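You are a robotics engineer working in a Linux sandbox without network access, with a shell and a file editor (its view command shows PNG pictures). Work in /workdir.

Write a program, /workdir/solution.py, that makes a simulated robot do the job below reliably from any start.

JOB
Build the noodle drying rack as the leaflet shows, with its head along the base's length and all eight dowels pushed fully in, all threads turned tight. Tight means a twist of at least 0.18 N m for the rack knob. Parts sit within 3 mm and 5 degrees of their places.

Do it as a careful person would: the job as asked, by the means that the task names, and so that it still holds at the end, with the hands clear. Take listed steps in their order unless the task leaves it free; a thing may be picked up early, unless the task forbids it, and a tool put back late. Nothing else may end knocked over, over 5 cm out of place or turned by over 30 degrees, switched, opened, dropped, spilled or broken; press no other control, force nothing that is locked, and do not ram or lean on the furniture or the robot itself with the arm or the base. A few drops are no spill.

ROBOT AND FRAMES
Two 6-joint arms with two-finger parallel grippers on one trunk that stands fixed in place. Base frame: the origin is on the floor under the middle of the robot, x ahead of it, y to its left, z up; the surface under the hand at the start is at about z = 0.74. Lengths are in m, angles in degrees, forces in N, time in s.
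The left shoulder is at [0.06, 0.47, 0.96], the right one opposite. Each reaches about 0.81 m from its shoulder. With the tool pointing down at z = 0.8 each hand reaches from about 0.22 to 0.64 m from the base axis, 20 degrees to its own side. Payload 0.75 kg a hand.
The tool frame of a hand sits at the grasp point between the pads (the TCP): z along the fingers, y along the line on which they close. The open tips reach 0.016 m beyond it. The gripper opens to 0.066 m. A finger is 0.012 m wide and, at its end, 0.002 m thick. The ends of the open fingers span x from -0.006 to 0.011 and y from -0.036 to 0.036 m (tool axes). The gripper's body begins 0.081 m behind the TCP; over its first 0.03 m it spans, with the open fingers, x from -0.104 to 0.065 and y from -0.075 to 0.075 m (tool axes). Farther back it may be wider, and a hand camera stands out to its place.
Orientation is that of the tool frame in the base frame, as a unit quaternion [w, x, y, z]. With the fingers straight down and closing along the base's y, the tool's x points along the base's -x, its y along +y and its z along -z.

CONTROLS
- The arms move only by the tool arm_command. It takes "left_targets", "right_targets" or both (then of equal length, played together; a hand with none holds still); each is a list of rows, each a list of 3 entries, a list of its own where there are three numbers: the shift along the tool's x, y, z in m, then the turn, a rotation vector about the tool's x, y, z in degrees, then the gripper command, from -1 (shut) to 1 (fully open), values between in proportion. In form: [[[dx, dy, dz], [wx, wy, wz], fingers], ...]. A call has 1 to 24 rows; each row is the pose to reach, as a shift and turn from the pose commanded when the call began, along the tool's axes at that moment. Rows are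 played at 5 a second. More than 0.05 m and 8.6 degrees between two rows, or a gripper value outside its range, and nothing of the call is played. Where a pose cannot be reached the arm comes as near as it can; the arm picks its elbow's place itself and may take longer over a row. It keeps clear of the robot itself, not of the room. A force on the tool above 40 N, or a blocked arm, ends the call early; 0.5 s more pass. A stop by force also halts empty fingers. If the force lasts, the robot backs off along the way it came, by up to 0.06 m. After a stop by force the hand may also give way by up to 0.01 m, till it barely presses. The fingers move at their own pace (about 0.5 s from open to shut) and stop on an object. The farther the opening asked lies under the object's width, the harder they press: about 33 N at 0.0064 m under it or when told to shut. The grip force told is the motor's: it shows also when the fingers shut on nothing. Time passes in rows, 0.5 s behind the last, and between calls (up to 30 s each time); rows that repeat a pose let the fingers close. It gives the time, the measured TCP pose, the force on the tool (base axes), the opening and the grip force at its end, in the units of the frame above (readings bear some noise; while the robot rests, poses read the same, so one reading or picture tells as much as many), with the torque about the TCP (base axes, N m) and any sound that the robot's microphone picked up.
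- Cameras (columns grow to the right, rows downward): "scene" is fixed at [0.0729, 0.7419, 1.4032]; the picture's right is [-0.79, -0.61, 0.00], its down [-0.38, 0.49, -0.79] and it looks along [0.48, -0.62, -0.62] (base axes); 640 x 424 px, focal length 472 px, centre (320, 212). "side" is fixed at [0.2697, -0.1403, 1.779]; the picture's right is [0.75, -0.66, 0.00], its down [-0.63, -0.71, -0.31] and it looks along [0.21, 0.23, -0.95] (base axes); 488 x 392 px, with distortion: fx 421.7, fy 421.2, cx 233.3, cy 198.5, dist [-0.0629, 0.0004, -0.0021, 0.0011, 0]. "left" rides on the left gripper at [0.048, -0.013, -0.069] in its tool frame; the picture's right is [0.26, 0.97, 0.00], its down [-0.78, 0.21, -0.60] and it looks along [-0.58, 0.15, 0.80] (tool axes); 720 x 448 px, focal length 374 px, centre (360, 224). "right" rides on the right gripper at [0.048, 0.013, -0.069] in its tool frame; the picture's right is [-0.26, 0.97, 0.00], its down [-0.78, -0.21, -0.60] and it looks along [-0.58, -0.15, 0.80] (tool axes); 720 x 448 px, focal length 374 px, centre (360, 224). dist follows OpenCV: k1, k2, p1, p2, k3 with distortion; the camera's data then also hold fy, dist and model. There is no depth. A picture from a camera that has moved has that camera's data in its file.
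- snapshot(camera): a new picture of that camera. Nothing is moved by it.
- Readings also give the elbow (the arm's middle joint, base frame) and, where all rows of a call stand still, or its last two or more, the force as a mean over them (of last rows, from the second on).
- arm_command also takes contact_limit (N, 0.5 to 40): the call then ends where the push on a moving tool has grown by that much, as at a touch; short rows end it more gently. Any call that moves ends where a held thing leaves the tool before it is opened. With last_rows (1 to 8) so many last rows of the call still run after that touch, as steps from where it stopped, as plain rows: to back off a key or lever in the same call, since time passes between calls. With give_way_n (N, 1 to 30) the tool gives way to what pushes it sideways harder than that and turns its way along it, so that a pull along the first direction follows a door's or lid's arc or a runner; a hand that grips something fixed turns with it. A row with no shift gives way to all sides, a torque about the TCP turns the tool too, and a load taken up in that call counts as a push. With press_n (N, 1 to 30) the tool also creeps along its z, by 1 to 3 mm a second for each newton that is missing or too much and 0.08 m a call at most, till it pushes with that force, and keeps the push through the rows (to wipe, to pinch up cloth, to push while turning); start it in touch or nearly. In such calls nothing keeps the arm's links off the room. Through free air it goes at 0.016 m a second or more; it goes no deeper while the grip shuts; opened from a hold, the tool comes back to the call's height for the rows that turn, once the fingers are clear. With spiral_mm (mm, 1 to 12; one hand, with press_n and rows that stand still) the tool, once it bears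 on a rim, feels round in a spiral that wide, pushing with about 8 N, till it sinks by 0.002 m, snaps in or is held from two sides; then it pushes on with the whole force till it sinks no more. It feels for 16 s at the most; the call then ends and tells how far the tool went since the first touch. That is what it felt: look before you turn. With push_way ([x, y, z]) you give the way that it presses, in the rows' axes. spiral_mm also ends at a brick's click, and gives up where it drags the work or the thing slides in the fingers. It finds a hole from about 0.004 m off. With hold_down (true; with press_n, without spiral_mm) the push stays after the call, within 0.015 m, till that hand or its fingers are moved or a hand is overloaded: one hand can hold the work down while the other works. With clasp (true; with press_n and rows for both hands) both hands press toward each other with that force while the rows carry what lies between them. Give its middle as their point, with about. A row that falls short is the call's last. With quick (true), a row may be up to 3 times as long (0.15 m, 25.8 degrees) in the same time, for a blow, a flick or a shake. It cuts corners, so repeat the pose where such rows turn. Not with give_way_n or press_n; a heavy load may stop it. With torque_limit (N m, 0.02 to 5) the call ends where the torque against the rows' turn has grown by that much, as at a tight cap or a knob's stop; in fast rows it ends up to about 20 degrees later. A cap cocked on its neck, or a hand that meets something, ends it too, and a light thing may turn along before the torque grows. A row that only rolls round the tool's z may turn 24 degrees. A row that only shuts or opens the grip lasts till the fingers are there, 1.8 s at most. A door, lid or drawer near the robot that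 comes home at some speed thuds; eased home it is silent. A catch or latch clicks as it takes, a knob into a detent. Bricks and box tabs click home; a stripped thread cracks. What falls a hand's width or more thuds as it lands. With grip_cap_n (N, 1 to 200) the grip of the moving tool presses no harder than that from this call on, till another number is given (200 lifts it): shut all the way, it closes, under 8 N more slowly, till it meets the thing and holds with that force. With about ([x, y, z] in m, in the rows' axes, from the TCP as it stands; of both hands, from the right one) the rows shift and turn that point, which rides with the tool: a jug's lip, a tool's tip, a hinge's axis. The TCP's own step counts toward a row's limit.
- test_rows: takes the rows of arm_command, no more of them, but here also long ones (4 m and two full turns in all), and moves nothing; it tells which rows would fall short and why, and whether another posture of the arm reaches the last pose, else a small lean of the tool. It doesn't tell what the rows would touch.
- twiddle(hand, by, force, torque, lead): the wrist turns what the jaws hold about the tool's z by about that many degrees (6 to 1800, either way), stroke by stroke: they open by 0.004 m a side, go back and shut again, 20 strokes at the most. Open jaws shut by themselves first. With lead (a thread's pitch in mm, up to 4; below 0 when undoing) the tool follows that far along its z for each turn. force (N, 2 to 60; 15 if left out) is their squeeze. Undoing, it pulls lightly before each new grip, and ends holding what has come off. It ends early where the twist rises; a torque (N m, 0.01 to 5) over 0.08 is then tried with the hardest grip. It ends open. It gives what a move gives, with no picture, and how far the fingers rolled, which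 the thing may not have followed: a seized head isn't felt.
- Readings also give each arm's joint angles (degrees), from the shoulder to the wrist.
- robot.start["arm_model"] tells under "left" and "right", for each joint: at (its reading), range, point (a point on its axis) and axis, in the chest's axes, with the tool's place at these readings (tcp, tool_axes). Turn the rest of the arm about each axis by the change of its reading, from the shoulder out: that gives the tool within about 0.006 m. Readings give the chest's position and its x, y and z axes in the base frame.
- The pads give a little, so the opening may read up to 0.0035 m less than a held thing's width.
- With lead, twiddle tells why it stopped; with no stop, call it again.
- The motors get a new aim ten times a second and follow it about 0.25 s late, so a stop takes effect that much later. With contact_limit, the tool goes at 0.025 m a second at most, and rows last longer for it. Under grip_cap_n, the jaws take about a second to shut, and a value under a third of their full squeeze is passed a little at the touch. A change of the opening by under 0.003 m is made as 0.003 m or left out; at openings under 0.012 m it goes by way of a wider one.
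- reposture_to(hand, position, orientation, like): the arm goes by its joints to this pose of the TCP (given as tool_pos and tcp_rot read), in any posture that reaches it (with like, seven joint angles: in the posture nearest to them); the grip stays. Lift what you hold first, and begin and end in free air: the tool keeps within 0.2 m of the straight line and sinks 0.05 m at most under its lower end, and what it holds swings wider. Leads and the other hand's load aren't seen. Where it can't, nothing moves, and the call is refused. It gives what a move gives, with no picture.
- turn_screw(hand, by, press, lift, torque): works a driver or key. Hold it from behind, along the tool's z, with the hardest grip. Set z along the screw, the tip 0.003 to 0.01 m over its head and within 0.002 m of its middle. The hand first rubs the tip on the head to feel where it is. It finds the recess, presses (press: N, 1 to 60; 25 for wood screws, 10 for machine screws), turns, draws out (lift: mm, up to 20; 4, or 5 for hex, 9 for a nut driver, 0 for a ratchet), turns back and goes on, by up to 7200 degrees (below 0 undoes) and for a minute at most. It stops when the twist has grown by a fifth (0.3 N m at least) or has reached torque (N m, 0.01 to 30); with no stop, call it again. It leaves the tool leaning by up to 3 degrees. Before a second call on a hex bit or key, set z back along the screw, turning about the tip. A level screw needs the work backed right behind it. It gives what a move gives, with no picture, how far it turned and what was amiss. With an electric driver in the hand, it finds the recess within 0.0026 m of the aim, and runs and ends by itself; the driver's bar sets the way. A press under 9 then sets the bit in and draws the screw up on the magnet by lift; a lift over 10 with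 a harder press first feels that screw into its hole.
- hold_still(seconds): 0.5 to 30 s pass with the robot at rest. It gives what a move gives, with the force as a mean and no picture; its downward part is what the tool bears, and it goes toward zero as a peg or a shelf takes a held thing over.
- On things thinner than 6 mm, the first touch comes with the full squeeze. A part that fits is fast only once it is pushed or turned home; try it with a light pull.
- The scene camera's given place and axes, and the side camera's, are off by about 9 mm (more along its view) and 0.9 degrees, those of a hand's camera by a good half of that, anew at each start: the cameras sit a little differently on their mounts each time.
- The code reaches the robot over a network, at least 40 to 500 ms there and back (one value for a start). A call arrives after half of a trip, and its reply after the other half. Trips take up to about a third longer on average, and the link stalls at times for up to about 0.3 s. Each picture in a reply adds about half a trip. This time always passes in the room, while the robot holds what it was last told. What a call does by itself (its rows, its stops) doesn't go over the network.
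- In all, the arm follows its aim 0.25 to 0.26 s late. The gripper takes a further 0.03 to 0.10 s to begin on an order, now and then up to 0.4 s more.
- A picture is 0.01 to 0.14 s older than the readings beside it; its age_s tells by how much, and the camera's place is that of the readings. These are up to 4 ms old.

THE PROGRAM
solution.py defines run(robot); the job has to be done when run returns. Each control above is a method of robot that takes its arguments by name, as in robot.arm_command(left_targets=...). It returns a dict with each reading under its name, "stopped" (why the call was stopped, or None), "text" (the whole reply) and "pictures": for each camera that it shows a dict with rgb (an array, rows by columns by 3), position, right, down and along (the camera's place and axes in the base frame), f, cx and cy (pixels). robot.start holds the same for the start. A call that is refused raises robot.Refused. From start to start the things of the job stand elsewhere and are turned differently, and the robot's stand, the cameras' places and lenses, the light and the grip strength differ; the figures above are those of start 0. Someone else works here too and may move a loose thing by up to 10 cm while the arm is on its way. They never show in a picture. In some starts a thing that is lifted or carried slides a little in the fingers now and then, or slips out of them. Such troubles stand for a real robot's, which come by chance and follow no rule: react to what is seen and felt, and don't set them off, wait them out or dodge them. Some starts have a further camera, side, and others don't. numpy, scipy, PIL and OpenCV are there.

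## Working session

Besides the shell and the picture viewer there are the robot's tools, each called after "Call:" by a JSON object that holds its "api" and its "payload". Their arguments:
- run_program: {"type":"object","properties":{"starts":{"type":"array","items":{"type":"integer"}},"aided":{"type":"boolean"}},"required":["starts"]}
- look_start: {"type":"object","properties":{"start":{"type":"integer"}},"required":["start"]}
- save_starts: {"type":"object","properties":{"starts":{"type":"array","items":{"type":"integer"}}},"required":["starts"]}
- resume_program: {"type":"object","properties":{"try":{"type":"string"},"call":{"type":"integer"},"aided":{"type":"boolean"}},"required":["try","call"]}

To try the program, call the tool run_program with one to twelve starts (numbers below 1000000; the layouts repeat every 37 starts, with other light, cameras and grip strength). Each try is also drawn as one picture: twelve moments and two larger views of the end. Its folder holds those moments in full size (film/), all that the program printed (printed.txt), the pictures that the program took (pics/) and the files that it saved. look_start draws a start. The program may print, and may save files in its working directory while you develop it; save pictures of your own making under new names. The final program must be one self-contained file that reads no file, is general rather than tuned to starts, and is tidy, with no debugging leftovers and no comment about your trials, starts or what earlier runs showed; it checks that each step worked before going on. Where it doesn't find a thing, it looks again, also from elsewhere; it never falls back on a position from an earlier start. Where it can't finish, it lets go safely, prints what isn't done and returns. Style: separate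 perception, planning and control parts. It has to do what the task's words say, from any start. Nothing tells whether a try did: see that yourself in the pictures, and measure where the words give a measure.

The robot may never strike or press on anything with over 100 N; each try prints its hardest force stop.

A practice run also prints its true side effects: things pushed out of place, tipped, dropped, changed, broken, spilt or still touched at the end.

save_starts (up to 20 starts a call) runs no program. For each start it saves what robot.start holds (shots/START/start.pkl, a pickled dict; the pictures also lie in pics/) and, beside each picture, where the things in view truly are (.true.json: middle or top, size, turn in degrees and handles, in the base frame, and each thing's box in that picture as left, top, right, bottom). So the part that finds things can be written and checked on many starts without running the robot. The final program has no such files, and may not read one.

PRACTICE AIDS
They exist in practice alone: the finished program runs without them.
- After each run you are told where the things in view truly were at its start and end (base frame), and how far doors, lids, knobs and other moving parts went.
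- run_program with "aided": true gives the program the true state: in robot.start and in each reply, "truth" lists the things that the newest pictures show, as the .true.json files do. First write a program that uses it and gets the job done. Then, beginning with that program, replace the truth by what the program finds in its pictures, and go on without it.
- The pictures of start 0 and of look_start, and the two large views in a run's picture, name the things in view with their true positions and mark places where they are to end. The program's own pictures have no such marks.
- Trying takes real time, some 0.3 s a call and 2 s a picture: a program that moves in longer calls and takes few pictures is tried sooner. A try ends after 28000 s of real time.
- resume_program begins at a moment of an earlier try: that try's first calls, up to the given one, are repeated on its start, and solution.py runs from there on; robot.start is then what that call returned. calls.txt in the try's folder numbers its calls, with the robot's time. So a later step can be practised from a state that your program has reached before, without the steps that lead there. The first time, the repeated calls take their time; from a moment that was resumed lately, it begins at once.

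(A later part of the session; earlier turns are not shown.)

```bash
cd /workdir/dev; cat src/g_job.py
```

```text
# ================================================================================ the job

class Job:
    """The steps of the leaflet. Each can be taken up again after a trouble."""
    MIDDLE = np.array([0.5, 0.0, TABLE_Z + 0.02])
    SIDE_PLACES = ((0.37, 0.2), (0.38, 0.38), (0.57, 0.36), (0.58, 0.2))

    def __init__(self, robot):
        link = Link(robot)
        self.arms = [Arm(link, side) for side in ('left', 'right')]
        self.cameras = {arm: Camera(arm) for arm in self.arms}
        self.world = World(self.arms)
        self.overviews = {arm: [] for arm in self.arms}
        self.doubted = []

    # ---------------------------------------------------------------- getting about

    def travel(self, arm, goal):
        self.check_holds()
        if not self.world.held(arm):
            arm.opening = FULL_GAP
        clearance = Clearance(arm, self.world, max(arm.opening, arm.gap()))
        arm.follow(plan_route(arm, clearance, goal), pause=2)

    def go(self, arm, tool):
        self.travel(arm, arm.solve(tool, np.zeros(6)))

    def park(self, arm):
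        if np.abs(arm.joints() - park_posture(arm)).max() > 6:
            self.travel(arm, park_posture(arm))

    def park_all(self):
        for arm in sorted(self.arms, key=lambda arm: -arm.tool()[2, 3]):
            self.park(arm)

    def check_holds(self):
        for arm in self.arms:
            thing = self.world.held(arm)
            if thing and not arm.grips(GRIPS[thing.shape].width):
                self.world.lose(thing)
                raise Trouble(f'the {thing.name} slipped out of the {arm.side} hand')

    # ---------------------------------------------------------------- looking

    def look_over(self, arm, centre, count):
        """Views of a point of the table from postures that have not been used yet."""
        self.park(self.world.other(arm))
        views = []
        for q in plan_overviews(arm, self.world, np.array(centre), count, self.overviews[arm]):
            self.overviews[arm].append(q)
            self.travel(arm, q)
            views.append(self.cameras[arm].view())
        return views

    def look_to_the_side(self, arm):
        side = np.sign(arm.kin.shoulder[1])
        return [view for x, y in self.SIDE_PLACES for view in self.look_over(arm, (x, side * y, TABLE_Z), 1)]

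    def find_base(self):
        for arm in self.arms * 3:
            for view in self.look_over(arm, self.MIDDLE, 1):
                for _, T in likely_poses([view], BASE, count=1, least=0.55):
                    return T
        raise Trouble('the base is not to be seen')

    def survey(self):
        """Calibrates the arms and their cameras on the base, and finds all the things."""
        world = self.world
        world.things, world.fitted, world.lost = [], [], []
        for arm in self.arms:
            arm.anchor()
        self.park_all()
        centre, central, views = self.find_base()[:3, 3], [], []
        for arm in self.arms:
            central += self.look_over(arm, centre, 6)
            views += self.look_to_the_side(arm)
        views += central
        rough = [found for view in central for found in likely_poses([view], BASE, count=1)]
        for _, T in sorted(rough, key=lambda found: -found[0])[:3]:
            base = Thing(BASE, T)
            calibrate_on(world, central, [base], 0.02, 3)
            if calibrate_on(world, central, [base], 0.003, 0.5):
                break
        else:
            raise Trouble('the pictures of the base do not agree')
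        for view in views:
            view.relocate()
        world.place(BASE, base.T)
        world.fitted.append(world.one(BASE))
        find_missing(world, views)
        calibrate_on(world, views, world.all(BASE, HEAD, POST), 0.002, 0.3)
        world.front = table_front(views, world.scenery())

    def find_all(self):
        """Looks for what is missing: first where it was last, then all over the table."""
        world = self.world
        free = [arm for arm in self.arms if not world.held(arm)]
        for wide in (False, False, True, True):
            views = []
            for place in {tuple(thing.T[:2, 3].round(1)) for thing in world.lost}:
                arm = min(free, key=lambda arm: norm(arm.kin.shoulder[:2] - place))
                views += self.look_over(arm, (*place, TABLE_Z), 2)
            for arm in free if wide and world.keep_out() else ():
                views += self.look_over(arm, self.MIDDLE, 2) + self.look_to_the_side(arm)
            if views:
                find_missing(world, views)
        if world.keep_out():
            raise Trouble('not to be seen: ' + ', '.join(shape.name for shape in world.COUNTS if world.missing(shape)))

    def watch(self, arm, centre, subjects, across, count=1):
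        """Close views of things around a point, each from a direction across those before."""
        views = []
        for _ in range(count):
            q, sight = plan_close_view(arm, self.world, centre, subjects, across)
            self.travel(arm, q)
            views.append(self.cameras[arm].view())
            across = [*across, sight]
        return views

    def locate(self, views, things, hands=()):
        """Updates things from close views. The first must show, or it counts as lost."""
        bodies = measure(self.world, views, things, hands)
        if not bodies[0].confirmed():
            self.world.lose(things[0])
            raise Trouble(f'the {things[0].name} is not where it was')
        for thing, body in list(zip(things, bodies))[::-1]:
            if body.confirmed():
                self.world.move(thing, body.T)
        return bodies

    # ---------------------------------------------------------------- taking and putting down

    def close_on(self, grasp, grip):
        arm, thing = grasp.arm, grasp.thing
        self.park(self.world.other(arm))
        self.go(arm, backed(thing.T @ grasp.turn @ grasp.hold, STAND_OFF))
        for _ in range(3):
            self.locate([self.cameras[arm].view()], company(self.world, thing))
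            tool = thing.T @ grasp.turn @ grasp.hold
            if norm(arm.short_of(backed(tool, STAND_OFF))) < 0.008:
                break
            arm.glide(backed(tool, STAND_OFF))
        try:
            self.pinch(arm, tool, grip, thing)
        except Trouble:
            self.world.lose(thing)
            raise

    def pinch(self, arm, tool, grip, thing):
        """Moves the opened fingers in, to a tool pose, and shuts them on a thing."""
        try:
            arm.opening = grip.opening
            arm.settle(backed(tool, 0.03), 0.0012, loose=tool[:3, 2])
            self.check_unmoved(arm, thing)
            arm.settle(tool, 0.001, 0.006)
            self.check_unmoved(arm, thing)
            arm.set_opening(0)
            if not arm.grips(grip.width):
                raise Trouble(f'the fingers did not close on the {thing.name}')
        except Trouble:
            self.withdraw(arm, grip.opening)
            raise

    def check_unmoved(self, arm, thing):
        """A loose thing may be moved while the hand comes. These views are poor, so they raise
        a doubt about each thing only once."""
        if thing in self.world.loose(thing.shape) and thing not in self.doubted:
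            if not measure(self.world, [self.cameras[arm].view()], [thing])[0].unmoved():
                self.doubted.append(thing)
                raise Trouble(f'the {thing.name} seems to have been moved')

    def take(self, grasp):
        self.close_on(grasp, GRIPS[grasp.thing.shape])
        grasp.thing.holder, grasp.thing.local = grasp.arm, inv(grasp.hold)
        grasp.arm.glide(shifted(grasp.arm.tool(), LIFT), 0.012)
        self.check_holds()

    def withdraw(self, arm, opening):
        arm.relax()
        arm.set_opening(opening)
        self.draw_back(arm)

    @staticmethod
    def draw_back(arm):
        for distance in (0.06, 0.04, 0.02):
            with suppress(NoPlan):
                return arm.glide(backed(arm.tool(), distance), 0.012)

    def let_go(self, thing):
        arm = thing.holder
        thing.hand_over(None)
        self.withdraw(arm, GRIPS[thing.shape].opening)

    def set_aside(self, thing, seat=None, reserved=()):
        """Puts a thing on a free spot of the table from which it can be taken to its seat."""
        grasp, spot = plan_spot(self.world, thing, seat, reserved)
        arm = grasp.arm
        if not thing.holder:
            self.take(grasp)
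        self.park(self.world.other(arm))
        self.go(arm, shifted(spot, LIFT) @ inv(thing.local))
        arm.settle(shifted(spot, 0.012 * EZ) @ inv(thing.local), 0.002)
        arm.glide(shifted(spot, -0.003 * EZ) @ inv(thing.local), 0.003, in_touch=True)
        self.check_holds()
        self.let_go(thing)
        thing.T = levelled(thing.T, MIDDLE_HEIGHT[thing.shape])

    def fetch(self, part, seat):
        """Gets a part into a hand so that it can be fitted."""
        try:
            grasp = plan_turn(self.world, part, seat) if part.holder else plan_grasp(self.world, part, seat)
        except NoPlan:
            self.set_aside(part, seat)
            grasp = plan_grasp(self.world, part, seat)
        if not part.holder:
            self.take(grasp)

    # ---------------------------------------------------------------- fitting

    def present(self, part, seat, looks):
        """Holds a part before its seat and measures both."""
        world, arm = self.world, part.holder
        part.local = part.local @ inv(plan_turn(world, part, seat))
        self.go(arm, seat.place(seat.hover) @ inv(part.local))
        end = seat.leading_end(seat.hover)
        across = [seat.way] + [unit(end - apply(arm.tool(), arm.mount[:3, 3]))] * (looks == 1)
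        views = self.watch(world.other(arm), end + 0.015 * seat.way, [part, seat.parent], across, looks)
        views.insert(0, self.cameras[arm].view())
        self.check_holds()
        body = self.locate(views, [seat.parent, part], arm.hand())[1]
        if not body.confirmed():
            if part in self.doubted:
                self.set_aside(part, seat)
                world.lose(part)
            self.doubted.append(part)
            raise Trouble(f'the {part.name} is not seen well in the hand')

    def line_up(self, part, seat):
        part.holder.settle(seat.aim(seat.hover) @ inv(part.local), 0.002)
        part.holder.settle(seat.aim(seat.depth + 0.004) @ inv(part.local), step=0.005, loose=seat.way)

    def advance(self, part, seat, short, wiggles=()):
        """Moves a part in till it is so far short of home, and wiggles it where it catches."""
        part.holder.glide(seat.aim(short) @ inv(part.local), 0.003, in_touch=True)
        for radius in wiggles:
            self.check_holds()
            if seat.offset(part.T)[0] > max(short, 0) + 0.0025:
                wiggle(part.holder, radius)
        self.check_holds()

    def back_out(self, part, seat):
        seat.misses += 1
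        part.holder.glide(seat.place(seat.hover) @ inv(part.local), 0.004, in_touch=True)

    def inspect(self, seat, part, views):
        """How far the part is short of home and off its way, by the pictures."""
        parent, body = measure(self.world, views, [seat.parent, part])
        if parent.confirmed():
            self.world.move(seat.parent, parent.T)
        if not body.confirmed():
            return None
        part.T = body.T
        return seat.offset(part.T)

    def fit_part(self, seat):
        """Fits the post, the head or the knob, which all slide into place."""
        part = self.world.one(seat.shape)
        self.fetch(part, seat)
        arm = part.holder
        self.present(part, seat, 2)
        slack = max(0.003, seat.depth / 4)
        try:
            self.line_up(part, seat)
            for short, enough in ((seat.depth - 0.007, seat.depth - 0.004), (-0.003, slack)):
                self.advance(part, seat, short, (0.002, 0.004, 0.006))
                if seat.offset(part.T)[0] > enough:
                    raise Trouble(f'the {part.name} did not go in')
        except Trouble:
            if part.holder:
                self.back_out(part, seat)
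            raise
        self.let_go(part)
        offset = self.inspect(seat, part, [self.cameras[arm].view() for arm in (self.world.other(arm), arm)])
        if offset is None:
            self.world.lose(part)
        if offset is None or offset[0] > slack or offset[1] > 0.007:
            raise Trouble(f'the {part.name} is not in its place')
        part.T = seat.place()
        self.world.fitted.append(part)

    def bring_within_reach(self):
        """Slides the base, by its post, to where the arms can do the rest."""
        world, base = self.world, self.world.one(BASE)
        for slides_made in range(6):
            base.T = nearest_turn(base.T, HALF_TURNS, np.eye(4))
            world.one(POST).T = base.T @ POST_ON_BASE
            way, in_the_way = plan_station(world, 1.5 + 0.7 * slides_made)
            if way is None:
                return
            head = Thing(HEAD, way[-1] @ POST_ON_BASE @ HEAD_ON_POST)
            seats = {HEAD: head_seat(Thing(POST, way[-1] @ POST_ON_BASE)), KNOB: knob_seat(head)}
            for part in in_the_way:
                with suppress(NoPlan):
                    self.set_aside(part, seats[part.shape], [Thing(BASE, T) for T in way[::2]])
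            grasp, way = plan_slide(world, way)
            if not grasp:
                raise NoPlan('no hand can slide the base')
            self.slide(grasp, way)
        raise Trouble('the base does not get to its place')

    def slide(self, grasp, way):
        arm, base = grasp.arm, self.world.one(BASE)
        self.close_on(grasp, POST_AS_HANDLE)
        hold = inv(base.T) @ arm.tool()
        tools = way @ POST_ON_BASE @ grasp.turn @ grasp.hold
        tools = shifted(tools, (arm.tool()[2, 3] - tools[0, 2, 3]) * EZ)
        try:
            drag(arm, tools)
        finally:
            self.world.move(base, levelled(arm.tool() @ inv(hold), MIDDLE_HEIGHT[BASE]))
            self.withdraw(arm, FULL_GAP)
        self.park(arm)
        self.locate(self.look_over(arm, base.T[:3, 3], 2), company(self.world, base))
        self.world.move(base, levelled(base.T, MIDDLE_HEIGHT[BASE]))

    def twist_knob(self, arm, twist):
        head, knob, opening = self.world.one(HEAD), self.world.one(KNOB), GRIPS[KNOB].opening
        self.park(self.world.other(arm))
        self.go(arm, before_knob(arm, head.T))
        self.locate([self.cameras[arm].view()], [head, knob])
        arm.opening = opening
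        try:
            arm.settle(backed(over_knob(arm, head.T, 8), 0.03), 0.0015)
            arm.settle(over_knob(arm, head.T), 0.0008, 0.006)
            twist(arm, arm.solve(over_knob(arm, head.T)), opening - 0.005)
        finally:
            arm.relax()
            arm.set_opening(opening)
            arm.roll(0)
            arm.glide(before_knob(arm, head.T), 0.008)

    def tighten(self, seat):
        """Screws the knob down. If it gets tight before it is down, it has jammed and is undone."""
        world, knob = self.world, self.world.one(KNOB)
        arm = min(self.arms, key=lambda arm: twisting_cost(arm, seat.parent.T))
        self.twist_knob(arm, twist_tight)
        knob.T = seat.place(-THREAD_TRAVEL / 2)
        views = self.watch(world.other(arm), seat.leading_end(), [knob, seat.parent], [seat.way] * 2)
        offset = self.inspect(seat, knob, [*views, self.cameras[arm].view()])
        if offset is None:
            raise Trouble('the knob is not seen well')
        if offset[0] > 0.002 - THREAD_TRAVEL:
            self.twist_knob(arm, twist_loose)
            raise Trouble('the knob jammed on its thread')
        knob.T = seat.place(-THREAD_TRAVEL)

    def back_up(self, backer, seat):
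        """Sets a hand's fingertips against the head, opposite a seat."""
        choice = plan_backing(self.world, backer, seat)
        self.go(backer, shifted(backed(backing_poses(seat)[choice], 0.04), 0.02 * seat.way))
        head, = measure(self.world, [self.cameras[backer].view()], [seat.parent], self.world.other(backer).hand())
        if not head.confirmed():
            raise Trouble(f'the {backer.side} hand does not see the head')
        tool = head.T @ inv(seat.parent.T) @ backing_poses(seat)[choice]
        backer.opening = BACKING_OPENING
        backer.settle(shifted(tool, 0.007 * seat.way), 0.002)
        backer.settle(tool, 0.001, 0.003)

    def push_in(self, arm, dowel, seat):
        """Pushes a dowel home, with the other hand holding against it. If the dowel sticks in its
        hole, the hand lets go; if not, it draws the dowel back."""
        backer, grip, stuck_at = self.world.other(arm), GRIPS[DOWEL], seat.depth - 0.008
        self.back_up(backer, seat)
        backing = backer.tool()

        def short():
            return seat.offset(dowel.T)[0] - backer.short_of(backing) @ seat.way

        try:
            if seat.part:
                self.go(arm, backed(dowel.T @ grip.holds[0], 0.05))
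                self.doubted.append(dowel)
                self.pinch(arm, dowel.T @ grip.holds[0], grip, dowel)
                dowel.hand_over(arm)
            with suppress(Trouble):
                if not seat.part:
                    self.line_up(dowel, seat)
                    self.advance(dowel, seat, seat.depth - 0.005)
                press_between(arm, backer, seat.way, short(), short() - stuck_at)
            if not dowel.holder:
                raise Trouble('the dowel slipped out of the hand')
            if not seat.part and short() > stuck_at:
                self.back_out(dowel, seat)
                raise Trouble('the dowel missed its hole')
            dowel.hand_over(None)
            dowel.T, seat.part = seat.place(), dowel
            arm.set_opening(grip.opening)
        finally:
            backer.glide(shifted(backer.tool(), 0.015 * seat.way + 0.04 * EZ), 0.01)
        self.draw_back(arm)

    def check_dowel(self, arm, seat):
        """Tells whether the dowel that sticks in a seat is fully in."""
        world, dowel, across = self.world, seat.part, [seat.way] * 3
        self.park(world.other(arm))
        for _ in range(3):
            views = self.watch(arm, seat.place(0.025)[:3, 3], [dowel, seat.parent], across)
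            self.locate(views, [seat.parent])
            short = stand_out(world, views, seat, dowel)
            if short is not None:
                dowel.T = seat.place(max(short, 0))
                return short < 0.0012
            across.append(unit(dowel.T[:3, 3] - views[0].T[:3, 3]))
        seat.part = None
        world.lose(dowel)
        raise Trouble('the dowel does not stick in its hole')

    def fit_dowel(self, seat, later_seats):
        world = self.world
        arm = next(arm for arm in self.arms if arm.side in seat.sides)
        if not seat.part:
            held = [dowel for dowel in world.all(DOWEL) if dowel.holder]
            dowel = held[0] if held else plan_dowels(world, [seat, *later_seats])[1]
            self.fetch(dowel, seat)
            self.present(dowel, seat, 1)
            self.push_in(arm, dowel, seat)
        if not self.check_dowel(arm, seat):
            self.push_in(arm, seat.part, seat)
            if not self.check_dowel(arm, seat):
                raise Trouble('the dowel is not fully in')
        world.fitted.append(seat.part)

    # ---------------------------------------------------------------- the order of work

    def steps(self):
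        world = self.world
        yield 'looking over the table', self.survey
        yield 'finding all parts', self.find_all
        seat = post_seat(world.one(BASE))
        yield 'the post into the base', lambda: self.fit_part(seat)
        yield 'the base within reach', self.bring_within_reach
        seat = head_seat(world.one(POST))
        yield 'the head onto the post', lambda: self.fit_part(seat)
        seat = knob_seat(world.one(HEAD))
        yield 'the knob onto the stud', lambda: self.fit_part(seat)
        yield 'the knob tight', lambda: self.tighten(seat)
        orders = [[dowel_seat(world.one(HEAD), face, along) for face, along in product(faces, HOLES_ALONG_HEAD)]
                  for faces in ((1, -1), (-1, 1))]
        seats = min(orders, key=lambda seats: plan_dowels(world, seats)[0])
        while seats:
            seat = seats.pop(0)
            yield seat.name, lambda: self.fit_dowel(seat, seats)
        yield 'the hands clear', self.park_all

    def give_up(self):
        """Puts down what the hands hold and takes them out of the way."""
        for arm in self.arms * 2:
            with suppress(Trouble):
                self.check_holds()
                if self.world.held(arm):
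                    self.set_aside(self.world.held(arm))
                self.park(arm)

    def run(self):
        for name, step in self.steps():
            for _ in range(7):
                with suppress(Trouble):
                    self.check_holds()
                try:
                    if self.world.lost:
                        self.find_all()
                    step()
                    break
                except Trouble as trouble:
                    print(f'{name}: {trouble}')
            else:
                self.give_up()
                print(f'Not done: {name} and all that follows it.')
                return
        print('The rack is built.')


def run(robot):
    Job(robot).run()
```

```bash
cd /workdir/dev; cat src/c_vision.py src/d_survey.py
```

```text
# ================================================================================ perception

TABLE, WOOD = 4, 5
OUTLINE, CREASE, SHADOWED = range(3)


def soft(x):
    """A smooth step from 0 to 1."""
    return 0.5 + 0.5 * np.tanh(x / 2)


def materials(rgb):
    """How much each colour looks like PINE, WALNUT, RED, DARK, TABLE and any WOOD."""
    L = np.log(rgb + 8)
    warm, yellow, bright = L[..., 0] - L[..., 1], L[..., 1] - L[..., 2], rgb.max(-1)
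    table = soft((0.15 * yellow - 0.053 - warm) / 0.015) * soft((yellow - 0.1) / 0.02) * soft((bright - 36) / 4)
    red = soft((warm - yellow - 0.25) / 0.04)
    wood = soft((warm - 0.165) / 0.015) * soft((yellow - 0.2) / 0.02) * (1 - red)
    pine = soft((yellow - warm - 0.08) / 0.03)
    dark = soft((55 - bright) / 5) * soft((0.15 - warm) / 0.02) * (1 - table)
    return np.stack([wood * pine, wood * (1 - pine), red, dark, table, wood], -1)


class Camera:
    """A hand's camera. Its colour cast is evened out by the green of the table."""

    def __init__(self, arm):
        self.arm, self.casts = arm, []

    def view(self):
        picture = self.arm.picture()
        sample = np.log(cv2.blur(picture['rgb'].astype(np.float32), (5, 5))[::4, ::4].reshape(-1, 3) + 8)
        green = sample[(sample[:, 0] < sample[:, 1] - 0.03) & (sample[:, 2] < sample[:, 1] - 0.11)
                       & (sample[:, 1] > 4.2)]
        if len(green) > 0.08 * len(sample):
            self.casts.append(np.median(green - green[:, 1:2], 0) - (-0.125, 0, -0.22))
        return View(self.arm, picture, np.median(self.casts or [np.zeros(3)], 0))


class View:
    """A picture, with the camera's pose as the arm's calibration gives it."""

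    def __init__(self, arm, picture, cast):
        self.rgb = np.maximum((picture['rgb'] + 8.0) * np.exp(-cast) - 8, 0).astype(np.float32)
        self.f, self.centre = picture['f'], np.array([picture['cx'], picture['cy']]) - 0.5
        self.size = np.array(self.rgb.shape[1::-1])
        self.arm, self.motors, self.hand = arm, arm.motors(), hand_shape(arm.gap())
        self.looks = materials(cv2.GaussianBlur(self.rgb, (0, 0), 0.8)).astype(np.float32)
        self.relocate()

    def relocate(self):
        self.T = self.arm.kin.forward(self.motors + self.arm.offsets) @ self.arm.mount

    def own_hand(self):
        return [(self.hand, self.T @ inv(self.arm.mount))]

    def project(self, points):
        local = (points - self.T[:3, 3]) @ self.T[:3, :3]
        return self.centre + self.f * local[..., :2] / np.maximum(local[..., 2:], 1e-3)

    def rays(self, uv):
        return np.c_[(uv - self.centre) / self.f, np.ones(len(uv))] @ self.T[:3, :3].T

    def within(self, uv, border=3):
        return ((uv > border) & (uv < self.size - 1 - border)).all(-1)

    def sample(self, uv, image=None):
        uv = uv.astype(np.float32)
        return cv2.remap(self.rgb if image is None else image, uv[..., 0], uv[..., 1], cv2.INTER_LINEAR,
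                         borderMode=cv2.BORDER_REPLICATE)

    def material_map(self, material, blur):
        return cv2.GaussianBlur(np.ascontiguousarray(self.looks[..., material]), (0, 0), blur)

    def unhidden(self, scene):
        """A mask of the pixels in which neither the hand nor the scene's things show."""
        columns, rows = self.size // 8
        uv = np.column_stack(grid(np.arange(rows), np.arange(columns))[::-1]) * 8 + 3.5
        free = np.isinf(cast([*scene, *self.own_hand()], self.T[:3, 3], self.rays(uv))[0])
        return cv2.resize(free.reshape(rows, columns).astype(np.float32), tuple(self.size)) ** 3

    def shows(self, points, scene=()):
        """Which points lie in the picture with nothing in front of them."""
        eye = self.T[:3, 3]
        return (self.within(self.project(points)) & ((points - eye) @ self.T[:3, 2] > 0.02)
                & (cast([*scene, *self.own_hand()], eye, unit(points - eye))[0] > norm(points - eye) - 0.004))


def cast(scene, origin, rays):
    """How far each ray runs till it meets one of the (shape, pose) pairs, and the material met."""
    nearest, met = np.full(len(rays), np.inf), np.full(len(rays), -1)
    for shape, T in scene:
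        t, material = shape.cast((origin - T[:3, 3]) @ T[:3, :3], rays @ T[:3, :3])
        nearer = t < nearest
        nearest[nearer], met[nearer] = t[nearer], material[nearer]
    return nearest, met


def visible_edges(view, shape, T, scene, border=3):
    """The edge points that the view should show: their places, their outward normals in the
    picture, what kind of edge each makes there, their material and the material beyond."""
    E, eye = shape.edges, view.T[:3, 3]
    E = np.vstack([E, E[E[:, 13] == TUBE] * np.r_[np.ones(12), -1, 1, 1]])
    points, (along, n1, n2) = apply(T, E[:, :3]), (E[:, i:i + 3] @ T[:3, :3].T for i in (3, 6, 9))
    rounding, kind, material = E[:, 12], E[:, 13], E[:, 14].astype(int)
    back = unit(eye - points)
    facing1, facing2 = dot(n1, back), dot(n2, back)
    outward = unit(np.cross(along, back))
    outward *= np.select([kind == TUBE, kind == MOUTH], [np.sign(rounding), np.sign(dot(outward, n2))],
                         np.sign(dot(outward, n1 + n2) + 1e-9))[:, None]
    crease = (kind == CORNER) & (facing1 > 0.12) & (facing2 > 0.12)
    points = points + np.abs(rounding)[:, None] * np.where(crease[:, None], unit(n1 + n2), outward)
    shown = crease | (kind == TUBE) | np.where(kind == MOUTH, facing1 > 0.25, facing1 * facing2 < 0)
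    uv, depth = view.project(points), (points - eye) @ view.T[:3, 2]
    shown &= view.within(uv, border) & (depth > 0.02) & (np.abs(dot(along, back)) < 0.985)
    points, uv, depth = points[shown], uv[shown], depth[shown]
    normals = unit(view.project(points + 1e-4 * along[shown]) - uv)[:, ::-1] * (-1, 1)
    normals *= np.sign(dot(normals, view.project(points + 1e-4 * outward[shown]) - uv))[:, None]
    scene = scene + view.own_hand()
    inner = cast(scene, eye, view.rays(uv - 2 * normals))
    outer = cast(scene, eye, view.rays(uv + 2.5 * normals))
    material, kind = material[shown], kind[shown]
    free = (inner[0] > depth - 0.012) & (outer[0] > depth - 0.012) & (inner[1] == material)
    same = outer[1] == material
    mode = np.select([same & (kind == MOUTH), same | crease[shown]], [SHADOWED, CREASE], OUTLINE)
    return points[free], normals[free], mode[free], material[free], outer[1][free]


def find_edges(view, uv, normals, mode, material, beyond, reach):
    """How far along its normal the best matching edge lies from each point, and how sure that is."""
    rows, tangents = np.arange(len(uv)), normals[:, None, ::-1] * (-1, 1)

    def profiles(steps):
        return sum(view.sample(uv[:, None] + steps[..., None] * normals[:, None] + side * tangents)
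                   for side in (-1.5, 0, 1.5)) / 3

    def inner(values):
        return (values[:, 1:-7] + values[:, 2:-6]) / 2

    def outer(values):
        return (values[:, 6:-2] + values[:, 7:-1]) / 2

    step = max(1.0, reach / 12)
    steps = np.arange(-np.ceil(reach / step) - 4, np.ceil(reach / step) + 5) * step
    colours = profiles(steps[None])
    looks, L = materials(colours), np.log(colours + 8)
    own = looks[rows, :, np.where((material == RED) | np.isin(beyond, (PINE, WALNUT)) & (mode == OUTLINE),
                                  material, WOOD)]
    change = L[:, 5:-3] - L[:, 3:-5]
    strength = np.sqrt(change.mean(-1) ** 2 + 6 * (change[..., 0] - change[..., 1]) ** 2
                       + 2 * (change[..., 1] - change[..., 2]) ** 2)
    darker = inner(L.mean(-1)) - outer(L.mean(-1))
    unhidden = 1 - outer(looks[..., DARK]) * (beyond != DARK)[:, None]
    paler = ((material == PINE) & (beyond == WALNUT)) * 1 - ((material == WALNUT) & (beyond == PINE))
    two_woods = inner(looks[..., WOOD]) * outer(looks[..., WOOD]) * paler[:, None] * darker / 0.6
    glare = 0.45 * inner(1 - looks[..., RED:].sum(-1)) * (reach <= 4)
    score = strength / (strength + 0.12) * np.choose(mode[:, None], [
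        np.clip(np.max([inner(own) - outer(own), two_woods, glare], 0), 0, 1) * unhidden,
        inner(own) * outer(own) * np.clip(np.abs(darker) / 0.15, 0, 1) * (reach <= 4),
        inner(own) * np.clip(darker / 0.25, 0, 1) * (change.mean(-1) < 0)])
    best = (score * np.exp(-0.5 * (steps[4:-4] / reach) ** 2)).argmax(1)
    fine = steps[4:-4][best, None] + np.arange(-8, 9) * step / 2
    colours = profiles(fine)
    slope = dot(colours[:, 2:] - colours[:, :-2], unit(colours[:, 12:15].mean(1) - colours[:, 2:5].mean(1))[:, None])
    peak = slope[:, 4:-4].argmax(1) + 4
    weights = np.clip(slope - slope[rows, peak, None] / 2, 1e-6, None) * (np.abs(np.arange(15) - peak[:, None]) <= 3)
    return dot(weights, fine[:, 1:-1]) / weights.sum(1), score[rows, best]


def doubt(metres, degrees, axes=np.eye(3), pivot=np.zeros(3)):
    """A covariance for nudges of a pose, from standard deviations along and about some axes.
    The turns are about a pivot, given from the pose's origin."""
    R = np.kron(np.eye(2), axes)
    R[:3, 3:] = np.radians(np.cross(pivot, axes.T)).T
    return R @ np.diag(np.r_[np.broadcast_to(metres, 3), np.broadcast_to(degrees, 3)] ** 2) @ R.T


class Body:
    """A thing's pose while it is being fitted: what was expected and what the pictures say."""

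    def __init__(self, shape, expected, covariance, first_guess=None):
        self.shape, self.expected, self.information = shape, expected, inv(covariance)
        self.T, self.covariance = expected if first_guess is None else first_guess, covariance
        self.matched = self.shown = 0
        self.crosswise = []

    def confirmed(self, least=12, share=0.55):
        return self.matched >= max(least, share * self.shown)

    def unmoved(self):
        """It lies where it was expected, also by the edges across its length."""
        return (self.confirmed(0) and sum(self.crosswise) >= 0.35 * len(self.crosswise) - 1
                and norm(difference(self.T, self.expected)[:3]) < 0.007)


def fit(views, bodies, scenery=(), reaches=(12, 12, 6, 4, 3, 3)):
    """Moves the bodies till their edges lie on those in the pictures. The first view is the
    reference; the others may give a little, as two arms never quite agree."""
    givers = [Body(None, view.T, doubt(0.002, 0.3) * (1 if i else 1e-6)) for i, view in enumerate(views)]
    unknowns = givers + list(bodies)
    for reach in reaches:
        scene = [(body.shape, body.T) for body in bodies] + list(scenery)
        matches = []
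        for (i, view), (j, body) in product(enumerate(views), enumerate(bodies, len(views))):
            points, normals, mode, *kinds = visible_edges(view, body.shape, body.T, scene)
            if len(points):
                uv = view.project(points)
                offset, sureness = find_edges(view, uv, normals, mode, *kinds, reach)
                weight = np.clip((sureness - 0.15) / 0.4, 0, 1) * np.where(mode == CREASE, 0.3, 1)
                matches.append((i, j, apply(inv(body.T), points), uv + normals * offset[:, None], normals,
                                weight, mode != CREASE))
        for scale in np.maximum(reach / np.arange(3, 7), 0.7):
            H, g = np.zeros((len(unknowns), 6, len(unknowns), 6)), np.zeros((len(unknowns), 6))
            for i, unknown in enumerate(unknowns):
                H[i, :, i] = unknown.information
                g[i] = unknown.information @ difference(unknown.expected, unknown.T)
                unknown.matched, unknown.shown, unknown.crosswise = 0, 0, []
            for i, j, local, found, normals, weight, telling in matches:
                view, body = views[i], unknowns[j]
                points = apply(body.T, local)
                seen = apply(inv(view.T), points)
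                miss = dot(found - view.project(points), normals)
                push = (np.c_[normals, -dot(normals, seen[:, :2]) / seen[:, 2]] * view.f / seen[:, 2:]) @ view.T[:3, :3].T
                J = {k: sign * np.c_[push, np.radians(np.cross(points - T[:3, 3], push))]
                     for k, sign, T in ((i, -1, view.T), (j, 1, body.T))}
                tolerance = np.maximum(1.5, body.shape.tolerance * view.f / seen[:, 2])
                spread = np.maximum(scale, tolerance / 2)
                robust = weight / (1 + (miss / spread) ** 2) ** 2 / (2 * spread) ** 2
                for a in J:
                    g[a] += J[a].T @ (robust * miss)
                    for b in J:
                        H[a, :, b] += (J[a].T * robust) @ J[b]
                matched = telling & (weight > 0.2) & (np.abs(miss) < tolerance)
                body.matched, body.shown = body.matched + matched.sum(), body.shown + telling.sum()
                body.crosswise += list(matched[telling & (np.abs(unit(push) @ body.T[:3, 0]) > 0.1)])
            covariance = inv(H.reshape(g.size, g.size))
            for i, (unknown, x) in enumerate(zip(unknowns, (covariance @ g.ravel()).reshape(-1, 6))):
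                unknown.T, unknown.covariance = nudged(unknown.T, x), covariance[6 * i:6 * i + 6, 6 * i:6 * i + 6]
            for view, giver in zip(views, givers):
                view.T = giver.T
    for view, giver in zip(views, givers):
        view.T = giver.expected
    return bodies


def agreement(bodies):
    return sum(2 * body.matched - body.shown for body in bodies)


def search(views, shape, expected, covariance, scenery=()):
    """A rough pose, within the given doubt, at which the shape's outline suits the pictures."""
    random = np.random.default_rng(0)
    mean, spread, information = np.zeros(6), covariance, inv(covariance)
    for blur in (10, 7, 5, 3.5, 2.5, 2):
        T = nudged(expected, mean)
        tries = random.multivariate_normal(mean, spread, 1200, method='eigh')
        poses = nudged(expected, tries)
        score = -0.15 * dot(tries @ information, tries)
        for view in views:
            points, normals, mode, material, beyond = visible_edges(view, shape, T, [(shape, T), *scenery], -60)
            for look, chosen in ((material[:1], (material == RED) | np.isin(beyond, (PINE, WALNUT))),
                                 ([WOOD], (material != RED) & ~np.isin(beyond, (PINE, WALNUT)))):
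                k = np.flatnonzero(chosen & (mode == OUTLINE))[::1 + len(points) // 100]
                if len(k):
                    uv = view.project(apply(poses, apply(inv(T), points[k])))
                    image = view.material_map(look[0], blur / 2)
                    beside = view.sample(uv + blur * normals[k], image + 0.7 * view.material_map(DARK, blur / 2))
                    step = view.sample(uv - blur * normals[k], image) - beside
                    score += (np.maximum(step, 0) * view.within(uv)).sum(1)
        elite = tries[np.argsort(-score)[:25]]
        mean, spread = elite[:8].mean(0), 1.5 * np.cov(elite.T) + 0.002 * covariance
    return nudged(expected, mean)


CELL = 0.004
MAP_X, MAP_Y = np.arange(0.16, 0.95, CELL), np.arange(-0.68, 0.68, CELL)
PROBE_HEIGHTS = {BASE: (0.005, 0.032), POST: (0.005, 0.025), HEAD: (0.003, 0.028), KNOB: (0.004, 0.02),
                 DOWEL: (0.004, 0.008), REST: (0.002, 0.006), LEAFLET: (0.002, 0.006)}
MISTAKABLE = {POST: pose(spin(2, (0, 180)), [(0, 0, 0), (-0.017, 0, 0)]), REST: turns(2, (0, 90)),
              BASE: turns(2, (0, 90))}


def ground_plan(views, shape, scenery):
    """For each cell of the table: 1 where the shape's material stands, -1 where the table is bare.
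    Without a shape, all that is not table counts."""
    total, weights = 0, 0.3
    cells = np.column_stack(grid(MAP_X, MAP_Y, [TABLE_Z])).reshape(len(MAP_X), -1, 3)
    for view in views:
        table, dark, wood, red = np.moveaxis(view.looks[..., [TABLE, DARK, WOOD, RED]], -1, 0)
        material = {KNOB: red, LEAFLET: 1 - table - dark - wood - red, None: 1 - table}.get(shape, wood)
        maps = cv2.copyMakeBorder(np.dstack([material, table, view.unhidden(scenery)]), 1, 1, 1, 1, cv2.BORDER_CONSTANT)
        filled, bare, seen = np.moveaxis([view.sample(view.project(cells + height * EZ) + 1, maps)
                                          for height in PROBE_HEIGHTS.get(shape, [0])], -1, 0)
        away = cells - view.T[:3, 3]
        weight = seen.min(0) * (away[..., 2] / dot(away, away)) ** 2
        total, weights = total + weight * (filled.min(0) - bare.max(0)), weights + weight
    return (total / weights).astype(np.float32)


def table_front(views, scenery):
    """The table's near edge, as a pose whose x axis points onto the table."""
    columns = np.flatnonzero(np.abs(MAP_Y) < 0.45)
    off_table = ground_plan(views, None, scenery).cumsum(0)
    x, yaw = grid(np.arange(0.19, 0.42, CELL), np.arange(-3, 3.1, 0.5))
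    rows = np.searchsorted(MAP_X, x[:, None] - np.radians(yaw)[:, None] * MAP_Y[columns])
    best = off_table[rows, columns].sum(1).argmax()
    return level(x[best] + CELL, 0, TABLE_Z, yaw[best])


def footprint_template(shape, yaw):
    """Weights that add up what lies under a shape's footprint and take off what lies around it."""
    half = max(norm(corner[:2]) for box in shape.boxes for corner in box) + 0.02
    steps = np.arange(-int(half / CELL), int(half / CELL) + 1) * CELL
    points = (np.column_stack(grid(steps, steps, [0])) @ spin(2, yaw))[:, :2]
    outside = np.min([np.maximum(low[:2] - points, points - high[:2]).max(1) for low, high in shape.boxes], 0)
    inner, outer = np.clip(-outside / CELL + 0.3, 0, 1), (outside > 0.003) & (outside < 0.016)
    return (inner / inner.sum() - outer / outer.sum()).reshape(len(steps), -1).astype(np.float32) / 2


def likely_poses(views, shape, scenery=(), count=3, least=0.45):
    """The best places for a shape on the table, each with its score."""
    plan = ground_plan(views, shape, scenery)
    yaws = {KNOB: [0], LEAFLET: np.arange(-40, 41, 4), POST: np.arange(0, 360, 4)}.get(shape, np.arange(0, 180, 4))
    scores = np.array([cv2.filter2D(plan, -1, footprint_template(shape, yaw), borderType=cv2.BORDER_CONSTANT)
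                       for yaw in yaws])
    best, turn, found = scores.max(0), scores.argmax(0), []
    while len(found) < count and best.max() > least:
        i, j = np.unravel_index(best.argmax(), best.shape)
        found.append((best[i, j], level(MAP_X[i], MAP_Y[j], TABLE_Z + MIDDLE_HEIGHT[shape], yaws[turn[i, j]])))
        best[np.hypot(*np.meshgrid(MAP_Y - MAP_Y[j], MAP_X - MAP_X[i])) < (0.025 if shape is DOWEL else 0.07)] = -1
    return found


def lying_doubt(metres, degrees):
    return doubt((metres, metres, 0.0015), (0.4, 0.4, degrees))


def fit_lying(views, shape, T, scenery):
    """Fits a shape that lies on the table near a pose; a rest is fitted with its dowels."""
    body = Body(shape, T, lying_doubt(0.008, 0.01 if shape is KNOB else 5))
    bodies = [body] + [Body(DOWEL, T @ place, doubt((0.008, 0.008, 0.0015), (0.01, 0.4, 5), T[:3, :3]))
                       for place in DOWELS_ON_REST if shape is REST]
    return fit(views, bodies, scenery, reaches=(12, 8, 6, 4, 3, 3))


def best_views(views, T, scenery, count=4):
    """The views that show the most of what lies around a pose, from near by."""
    points = T[:3, 3] + SIGNS * (0.05, 0.05, 0) + 0.02 * EZ
    worth = np.array([view.shows(points, scenery).mean() / norm(view.T[:3, 3] - T[:3, 3]) ** 2 for view in views])
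    return [views[i] for i in np.argsort(-worth)[:count] if worth[i] > 0]


def identify(views, shape, scenery, count):
    """Up to `count` things of a shape that lie on the table; each is a list of fitted bodies."""
    found = []
    for _, T in likely_poses(views, shape, scenery, count + 2):
        nearest = best_views(views, T, scenery)
        fits = [fit_lying(nearest, shape, T @ turn, scenery) for turn in MISTAKABLE.get(shape, [np.eye(4)])]
        bodies = max(fits, key=agreement)
        if bodies[0].confirmed() and len(found) < count:
            found.append(bodies)
    return found


class Sighting:
    """A thing's pose as one picture shows it, for calibration."""

    def __init__(self, view, thing, scenery, metres, degrees):
        eye = view.T[:3, 3] - thing.T[:3, 3]
        body = Body(thing.shape, thing.T, doubt(0.015, 3, pivot=eye))
        if metres > 0.002:
            body.T = search([view], thing.shape, thing.T, doubt(metres, degrees, pivot=eye), scenery)
        fit([view], [body], scenery, reaches=(12, 6, 4, 3, 3) if metres > 0.002 else (4, 3, 3))
        self.view, self.thing, self.good = view, thing, body.confirmed(40, 0.7)
        self.seen = inv(view.T) @ body.T
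        self.whiten = inv(np.linalg.cholesky(body.covariance + doubt(0.0003, 0.07, pivot=eye)))


def calibrate(arms, sightings):
    """Finds the joints' offsets, the cameras' mounts and the poses of the sighted things that
    make all sightings agree. Returns how far each sighting is off, in standard deviations."""
    things = list(dict.fromkeys(sighting.thing for sighting in sightings))
    starts = np.array([thing.T for thing in things])
    by_arm = np.array([arms.index(sighting.view.arm) for sighting in sightings])
    of_thing = [things.index(sighting.thing) for sighting in sightings]
    motors, seen, whiten = (np.array(values) for values in zip(*[
        (sighting.view.motors, sighting.seen, sighting.whiten) for sighting in sightings]))
    scales = np.r_[np.tile([2.5] * 6 + [0.004] * 3 + [0.35] * 3, len(arms)), np.tile([0.05, 0.05, 10], len(things))]

    def unpack(x):
        of_arms, of_things = np.split(x * scales, [12 * len(arms)])
        nudges = np.insert(of_things.reshape(-1, 3), [2, 2, 2], 0, 1)
        return [(y[:6], nudged(CAMERA_MOUNT[arm.side], y[6:]))
                for arm, y in zip(arms, of_arms.reshape(-1, 12))], nudged(starts, nudges)

    def misses(x):
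        models, poses = unpack(x)
        cameras = np.array([arm.kin.forward(motors + offsets) @ mount for arm, (offsets, mount) in zip(arms, models)])
        off = difference(cameras[by_arm, range(len(seen))] @ seen, poses[of_thing])
        return (whiten @ off[..., None])[..., 0]

    x, weights = np.zeros(len(scales)), np.full(len(seen), 0.3)
    for tolerance in (20, 10, 5, 4, 4):
        x = least_squares(lambda x: np.r_[(misses(x) * weights[:, None]).ravel(), x], x, method='lm', max_nfev=600).x
        weights = 1 / (1 + (norm(misses(x)) / tolerance) ** 2)
    models, poses = unpack(x)
    for arm, (offsets, mount) in zip(arms, models):
        arm.offsets, arm.mount = offsets, mount
    for thing, T in zip(things, poses):
        thing.T = T
    return norm(misses(x))


def calibrate_on(world, views, things, metres, degrees):
    """Calibrates the arms on the things that the views show. Tells whether they all agree."""
    sightings = [Sighting(view, thing, world.scenery([thing]), metres, degrees) for view, thing in product(views, things)
                 if view.shows(thing.T[None, :3, 3])[0] and norm(view.T[:3, 3] - thing.T[:3, 3]) < 0.6]
    sightings = [sighting for sighting in sightings if sighting.good]
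    if not sightings:
        return False
    agreeing = [sighting.view.arm for sighting, off in zip(sightings, calibrate(world.arms, sightings)) if off < 6]
    for view in views:
        view.relocate()
    return len(agreeing) > 0.7 * len(sightings) and min(map(agreeing.count, world.arms)) >= 4


def levelled(T, height):
    return level(*T[:2, 3], TABLE_Z + height, yaw_of(T))


def find_missing(world, views):
    """Looks in the views for the things that the world lacks."""
    for shape in world.COUNTS:
        if world.missing(shape) and shape is LEAFLET:
            for _, T in likely_poses(views, LEAFLET, world.scenery(), 1, 0.25):
                world.place(LEAFLET, T)
        elif world.missing(shape):
            for body, *dowels in identify(views, shape, world.scenery(), world.missing(shape)):
                world.place(shape, levelled(body.T, MIDDLE_HEIGHT[shape]))
                for dowel in dowels:
                    if dowel.confirmed() and world.missing(DOWEL):
                        world.place(DOWEL, levelled(dowel.T, MIDDLE_HEIGHT[REST] + DOWELS_ON_REST[0, 2, 3]))


def company(world, thing):
    """A thing, and what lies or stands so near it that they are best looked at together."""
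    if thing in world.fitted:
        return [thing] + [part for part in world.fitted if part is not thing]
    for rest in world.all(REST):
        on_it = [dowel for dowel in world.loose(DOWEL) if norm(dowel.T[:3, 3] - rest.T[:3, 3]) < 0.075]
        if thing in on_it:
            return [thing, rest] + [dowel for dowel in on_it if dowel is not thing]
    return [thing]


def expected_body(thing):
    """A thing with the doubt that it is subject to, in a hand or at rest."""
    if thing.holder:
        return Body(thing.shape, thing.T, doubt((0.004, 0.001, 0.004), (1, 4, 1), thing.holder.tool()[:3, :3]))
    return Body(thing.shape, straightened(thing.T), doubt((0.005, 0.005, 0.003), (0.7, 0.7, 3)))


def measure(world, views, things, hands=()):
    """Fits things in close views, once from where they are expected and once after a rough search
    for the first two. Gives the bodies that suit the pictures better."""
    scenery = world.scenery(things) + list(hands)
    direct, searched = ([expected_body(thing) for thing in things] for _ in range(2))
    for body in searched[:2]:
        others = [(other.shape, other.T) for other in searched if other is not body]
        body.T = search(views, body.shape, body.T, 2 * body.covariance, scenery + others)
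    return max((fit(views, bodies, scenery, (20, 12, 8, 6, 4, 3, 3)) for bodies in (direct, searched)), key=agreement)



def stand_out(world, views, seat, dowel):
    """How far a dowel that sticks in its hole is short of home; None if the views do not tell."""
    home = seat.place()
    mouth = seat.leading_end(seat.depth) - home[:3, 3]
    body = Body(DOWEL, home, doubt((0.01, 0.0001, 0.0001), (0.01, 1.5, 1.5), home[:3, :3], mouth))
    scenery = world.scenery([dowel])
    body.T = search(views, DOWEL, home, body.covariance, scenery)
    fit(views, [body], scenery, (20, 12, 8, 6, 4, 3, 3))
    if body.confirmed() and seat.way @ body.covariance[:3, :3] @ seat.way < 0.002 ** 2:
        return seat.offset(body.T)[0]
    return None
```

```bash
cd /workdir/dev; cat devhead.py off.py rp.py sub.py; grep -h -E "press |check_dowel|miss|slip" ../runs/033_start19/out.txt | cut -c1-260
```

```text
# ---- development only
import pickle
np.set_printoptions(precision=2,suppress=True,linewidth=200)
LOG=[]
_call=Link.call
def _logged(self,name,**a):
    r=_call(self,name,**a)
    LOG.append((name,a,{k:v for k,v in r.items() if k!='pictures'}))
    odd=[l for l in r.get('text','').split('\n') if any(w in l.lower() for w in('sound','thud','crack','click','heard','slid','left the'))]
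    if odd: print('   TEXT',len(LOG),odd)
    return r
Link.call=_logged
def truth(link,name):
    for _,_,r in LOG[::-1]+[(0,0,link.robot.start)]:
        if 'truth' in r:
            t=[x for x in r['truth'] if x['name']==name]
            if t: return t
def brief(r):
    keep=[l for l in r['text'].split('\n') if not any(l.startswith(k) for k in('t:','left_','right_','chest','left joints','right joints','truth'))]
    return f"t={r.get('t')} stopped={r['stopped']} "+' | '.join(keep)[:400]
import builtins
_out=open('out.txt','w')
def say(*a): builtins.print(*a)
def print(*a,**k): builtins.print(*a,file=_out,flush=True)
# offline run of the planner: perfect arms, true places
exec(open("/workdir/dev/dl.py").read())
import traceback
class Sim(Arm):
    def anchor(s): s.aim=s.q
    def motors(s): return s.q
    def gap(s): return s.g
    def aim_for(s,q,*a): return q
    def grips(s,w): s.g=w; return True
    def send(s,aims,**o):
        N[0]+=1; N[1]+=len(s.spaced(aims)); s.q=s.aim=aims[-1]
        if s.opening: s.g=s.opening
def offline(s):
    global Arm,measure,stand_out,press_between,twist_tight,N
    st=start(s); R=FakeRobot(st); Arm=Sim; J=Job(R); W=J.world; N=[0,0]; log=[]
    for a in J.arms: a.q=np.array(st[a.side+'_joint angles'])[Kinematics.USED]; a.g=FULL_GAP; a.anchor(); J.cameras[a].view=lambda:0
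    W.things=LAY[s]=[Thing(SH[n],T) for n,T in LAYOUTS[s]]
    W.fitted.append(W.one(BASE))
    def measure(world,views,things,hands=()):
        B=[Body(t.shape,t.T,np.eye(6)) for t in things]
        for b in B: b.matched=b.shown=50
        return B
    press_between=lambda a,b,way,travel,most:a.glide(shifted(a.tool(),way*travel)); stand_out=lambda *a:0
    twist_tight=lambda *a:0
    J.survey=J.park_all
    sa,sl,tk=J.set_aside,J.slide,J.take
    J.set_aside=lambda t,*a:(log.append('aside:'+t.name),sa(t,*a))
    J.slide=lambda g,w:(log.append(f'slide{g.arm.side[0]}({w[-1,0,3]:.2f},{w[-1,1,3]:.2f},{wrap(yaw_of(w[-1]),180):.0f};{wrap(yaw_of(w[-1])-yaw_of(w[0])):.0f})'),sl(g,w))
    J.take=lambda g:(log.append(f'{g.thing.name[0]}{g.arm.side[0].upper()}{g.cost:.0f}'),tk(g))
    t0=time.time()
    try:
        for name,step in J.steps(): step()
    except Trouble as e:
        log.append(f'FAIL {name}: {e}')
        if len(sys.argv)==2:
            tb=sys.exc_info()[2]; ex=[]
            while tb:
                f=tb.tb_frame; print(f.f_code.co_name,tb.tb_lineno,end=' > '); tb=tb.tb_next
                if f.f_code.co_name=='plan_route': L=f.f_locals; ex=[(L['arm'],L['goal'])]; print(L['start'],L['goal'],L['ends'])
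            plot(W,ex)
    print(s,*log,N,f'{time.time()-t0:.0f}s',flush=True)
    return J
SH={x.name:x for x in World.COUNTS}; LAY={}
LAYOUTS=pickle.load(open('/workdir/dev/layouts.pkl','rb'))
if __name__=='__main__':
    for s in (map(int,sys.argv[1:]) if sys.argv[1:] else range(37)): offline(s)
# replay of saved measurements
from dv import *
SH={x.name:x for x in World.COUNTS}
def rundir(r):
    r,_,s=str(r).partition(':'); return glob.glob(f'/workdir/runs/{int(r):03d}_start'+(s or '*'))[0]
class StillArm(Arm):
    def motors(s): return s.q
    def gap(s): return s.g
def load(r,n,kind='meas'):
    d=rundir(r); ws,vs,idx,hands,arms=pickle.load(open(f'{d}/{kind}_{n}.pkl','rb'))
    st0=pickle.load(open(sorted(glob.glob(d+'/state_*.pkl'))[0],'rb'))[0]
    link=ReplayLink(st0); A={}
    for h in('left','right'):
        a=A[h]=StillArm(link,h); a.offsets,a.mount,a.g,T=arms[h]; a.q=a.kin.inverse(T)-a.offsets
    W=World(list(A.values()))
    for name,T,local,h,fitted,lost in ws:
        t=Thing(SH[name],local); t.holder=A.get(h); W.things.append(t); W.fitted+=[t]*(fitted>0); W.lost+=[t]*lost
    V=[]
    for k,T in vs:
        png,f,c,m,g,side=pickle.load(open(f'{d}/view_{k}.pkl','rb')); a=A[side]; q,g0=a.q,a.g; a.q,a.g=m,g
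        v=View(a,dict(rgb=cv2.imdecode(png,1),f=f,cx=c[0]+.5,cy=c[1]+.5),np.zeros(3)); v.n=k; a.q,a.g=q,g0; V.append(v)
    things=[W.things[i] for i in idx]
    H=[h for a in W.arms for h in a.hand() if any(np.abs(h[1]-T).max()<1e-4 for T in hands)]
    return W,V,things,H
def crop(im,v,p,half=60,scale=1.5):
    c=((v.project(p)+.5)*scale).astype(int); h=int(half*scale); im=np.pad(im,((h,h),(h,h),(0,0)))
    c=np.clip(c,0,[im.shape[1]-2*h,im.shape[0]-2*h]); return im[c[1]:c[1]+2*h,c[0]:c[0]+2*h]
def gam(im,g=.6): return (255*(im/255.)**g).astype(np.uint8)
def state(r,i):
    d=rundir(r); st0,_,n,arms,ws=pickle.load(open(f'{d}/state_{i}.pkl','rb')); link=ReplayLink(st0); A={}
    for h,x in zip(('left','right'),arms):
        a=A[h]=StillArm(link,h); a.offsets,a.mount,a.aim,a.trim,a.opening=x[:5]; a.q=a.aim; a.g=a.opening or .011
    W=World(list(A.values()))
    for name,T,local,h,fitted,lost in ws:
        t=Thing(SH[name],local); t.holder=A.get(h); W.things.append(t); W.fitted+=[t]*(fitted>0); W.lost+=[t]*lost
    return W
def sub(p,*pairs):
    p='/workdir/dev/src/'+p; s=open(p).read()
    for a,b in zip(pairs[::2],pairs[1::2]):
        if isinstance(a,tuple):
            i=s.index(a[0]); j=s.index(a[1],i) if a[1] else len(s); s=s[:i]+b+s[j:]
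        else:
            assert s.count(a)==1,(a,s.count(a)); s=s.replace(a,b)
    open(p,'w').write(s)
   [49] find_missing: still {}
   [157] find_missing: still {}
   [320] press 19.3 | 3:1.3 6:6.7 6:13.0 6:17.9 6:21.5 6:21.9 9:22.0 12:22.3 15:23.5 18:24.9 21:29.7 21:30.6 | drift [2.7 2.5 1.8]
   [323-326] check_dowel True 0.2
   [364] press 19.4 | 3:3.7 3:9.2 3:15.9 3:20.7 3:21.1 6:21.1 9:21.0 12:22.0 15:22.4 18:24.3 18:25.2 21:29.8 21:30.2 | drift [4.  2.9 2.5]
   [367-370] check_dowel True 0.6
   [407] press 16.5 | 3:5.7 3:12.3 3:18.2 3:18.3 6:18.3 9:18.6 12:22.4 12:25.0 12:25.0 | drift [3.2 3.6 3. ]
   [410-413] check_dowel True 0.7
   [450] press 18.2 | 3:5.8 3:12.5 3:20.0 3:20.6 6:20.3 9:20.6 12:20.7 15:20.8 15:20.3 | drift [4.5 3.8 3.3]
   [453-456] check_dowel True 0.2
   [497] press 17.3 | 3:2.6 3:7.2 3:10.5 3:12.8 3:15.8 3:17.8 3:18.0 6:18.4 9:18.6 12:18.8 15:19.7 18:21.9 18:25.2 18:29.9 18:30.3 | drift [2.8 4.3 2.3]
   [500-503] check_dowel True 0.0
   [553] press 19.6 | 3:4.3 3:7.3 3:11.3 3:13.5 3:16.0 3:16.5 6:17.0 9:18.2 12:18.3 15:20.1 15:23.1 15:27.1 15:31.1 15:31.9 | drift [2.5 4.1 2.3]
   [556-559] check_dowel True 0.0
   [595] press 23.8 | 3:0.1 6:0.2 9:0.3 12:1.0 15:2.3 18:9.7 18:19.6 18:30.5 18:44.4 18:46.6 | drift [5.5 2.9 3.1]
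   [610] find_missing: still {'dowel': 1}
   [614] find_missing: still {'dowel': 1}
   [652] find_missing: still {}
   [687] press 19.6 | 3:5.2 3:12.2 3:19.0 3:21.4 3:21.8 6:21.7 9:21.8 12:22.2 15:26.0 15:31.9 15:33.3 | drift [2.9 5.8 2.6]
   [690-693] check_dowel True 0.0
```

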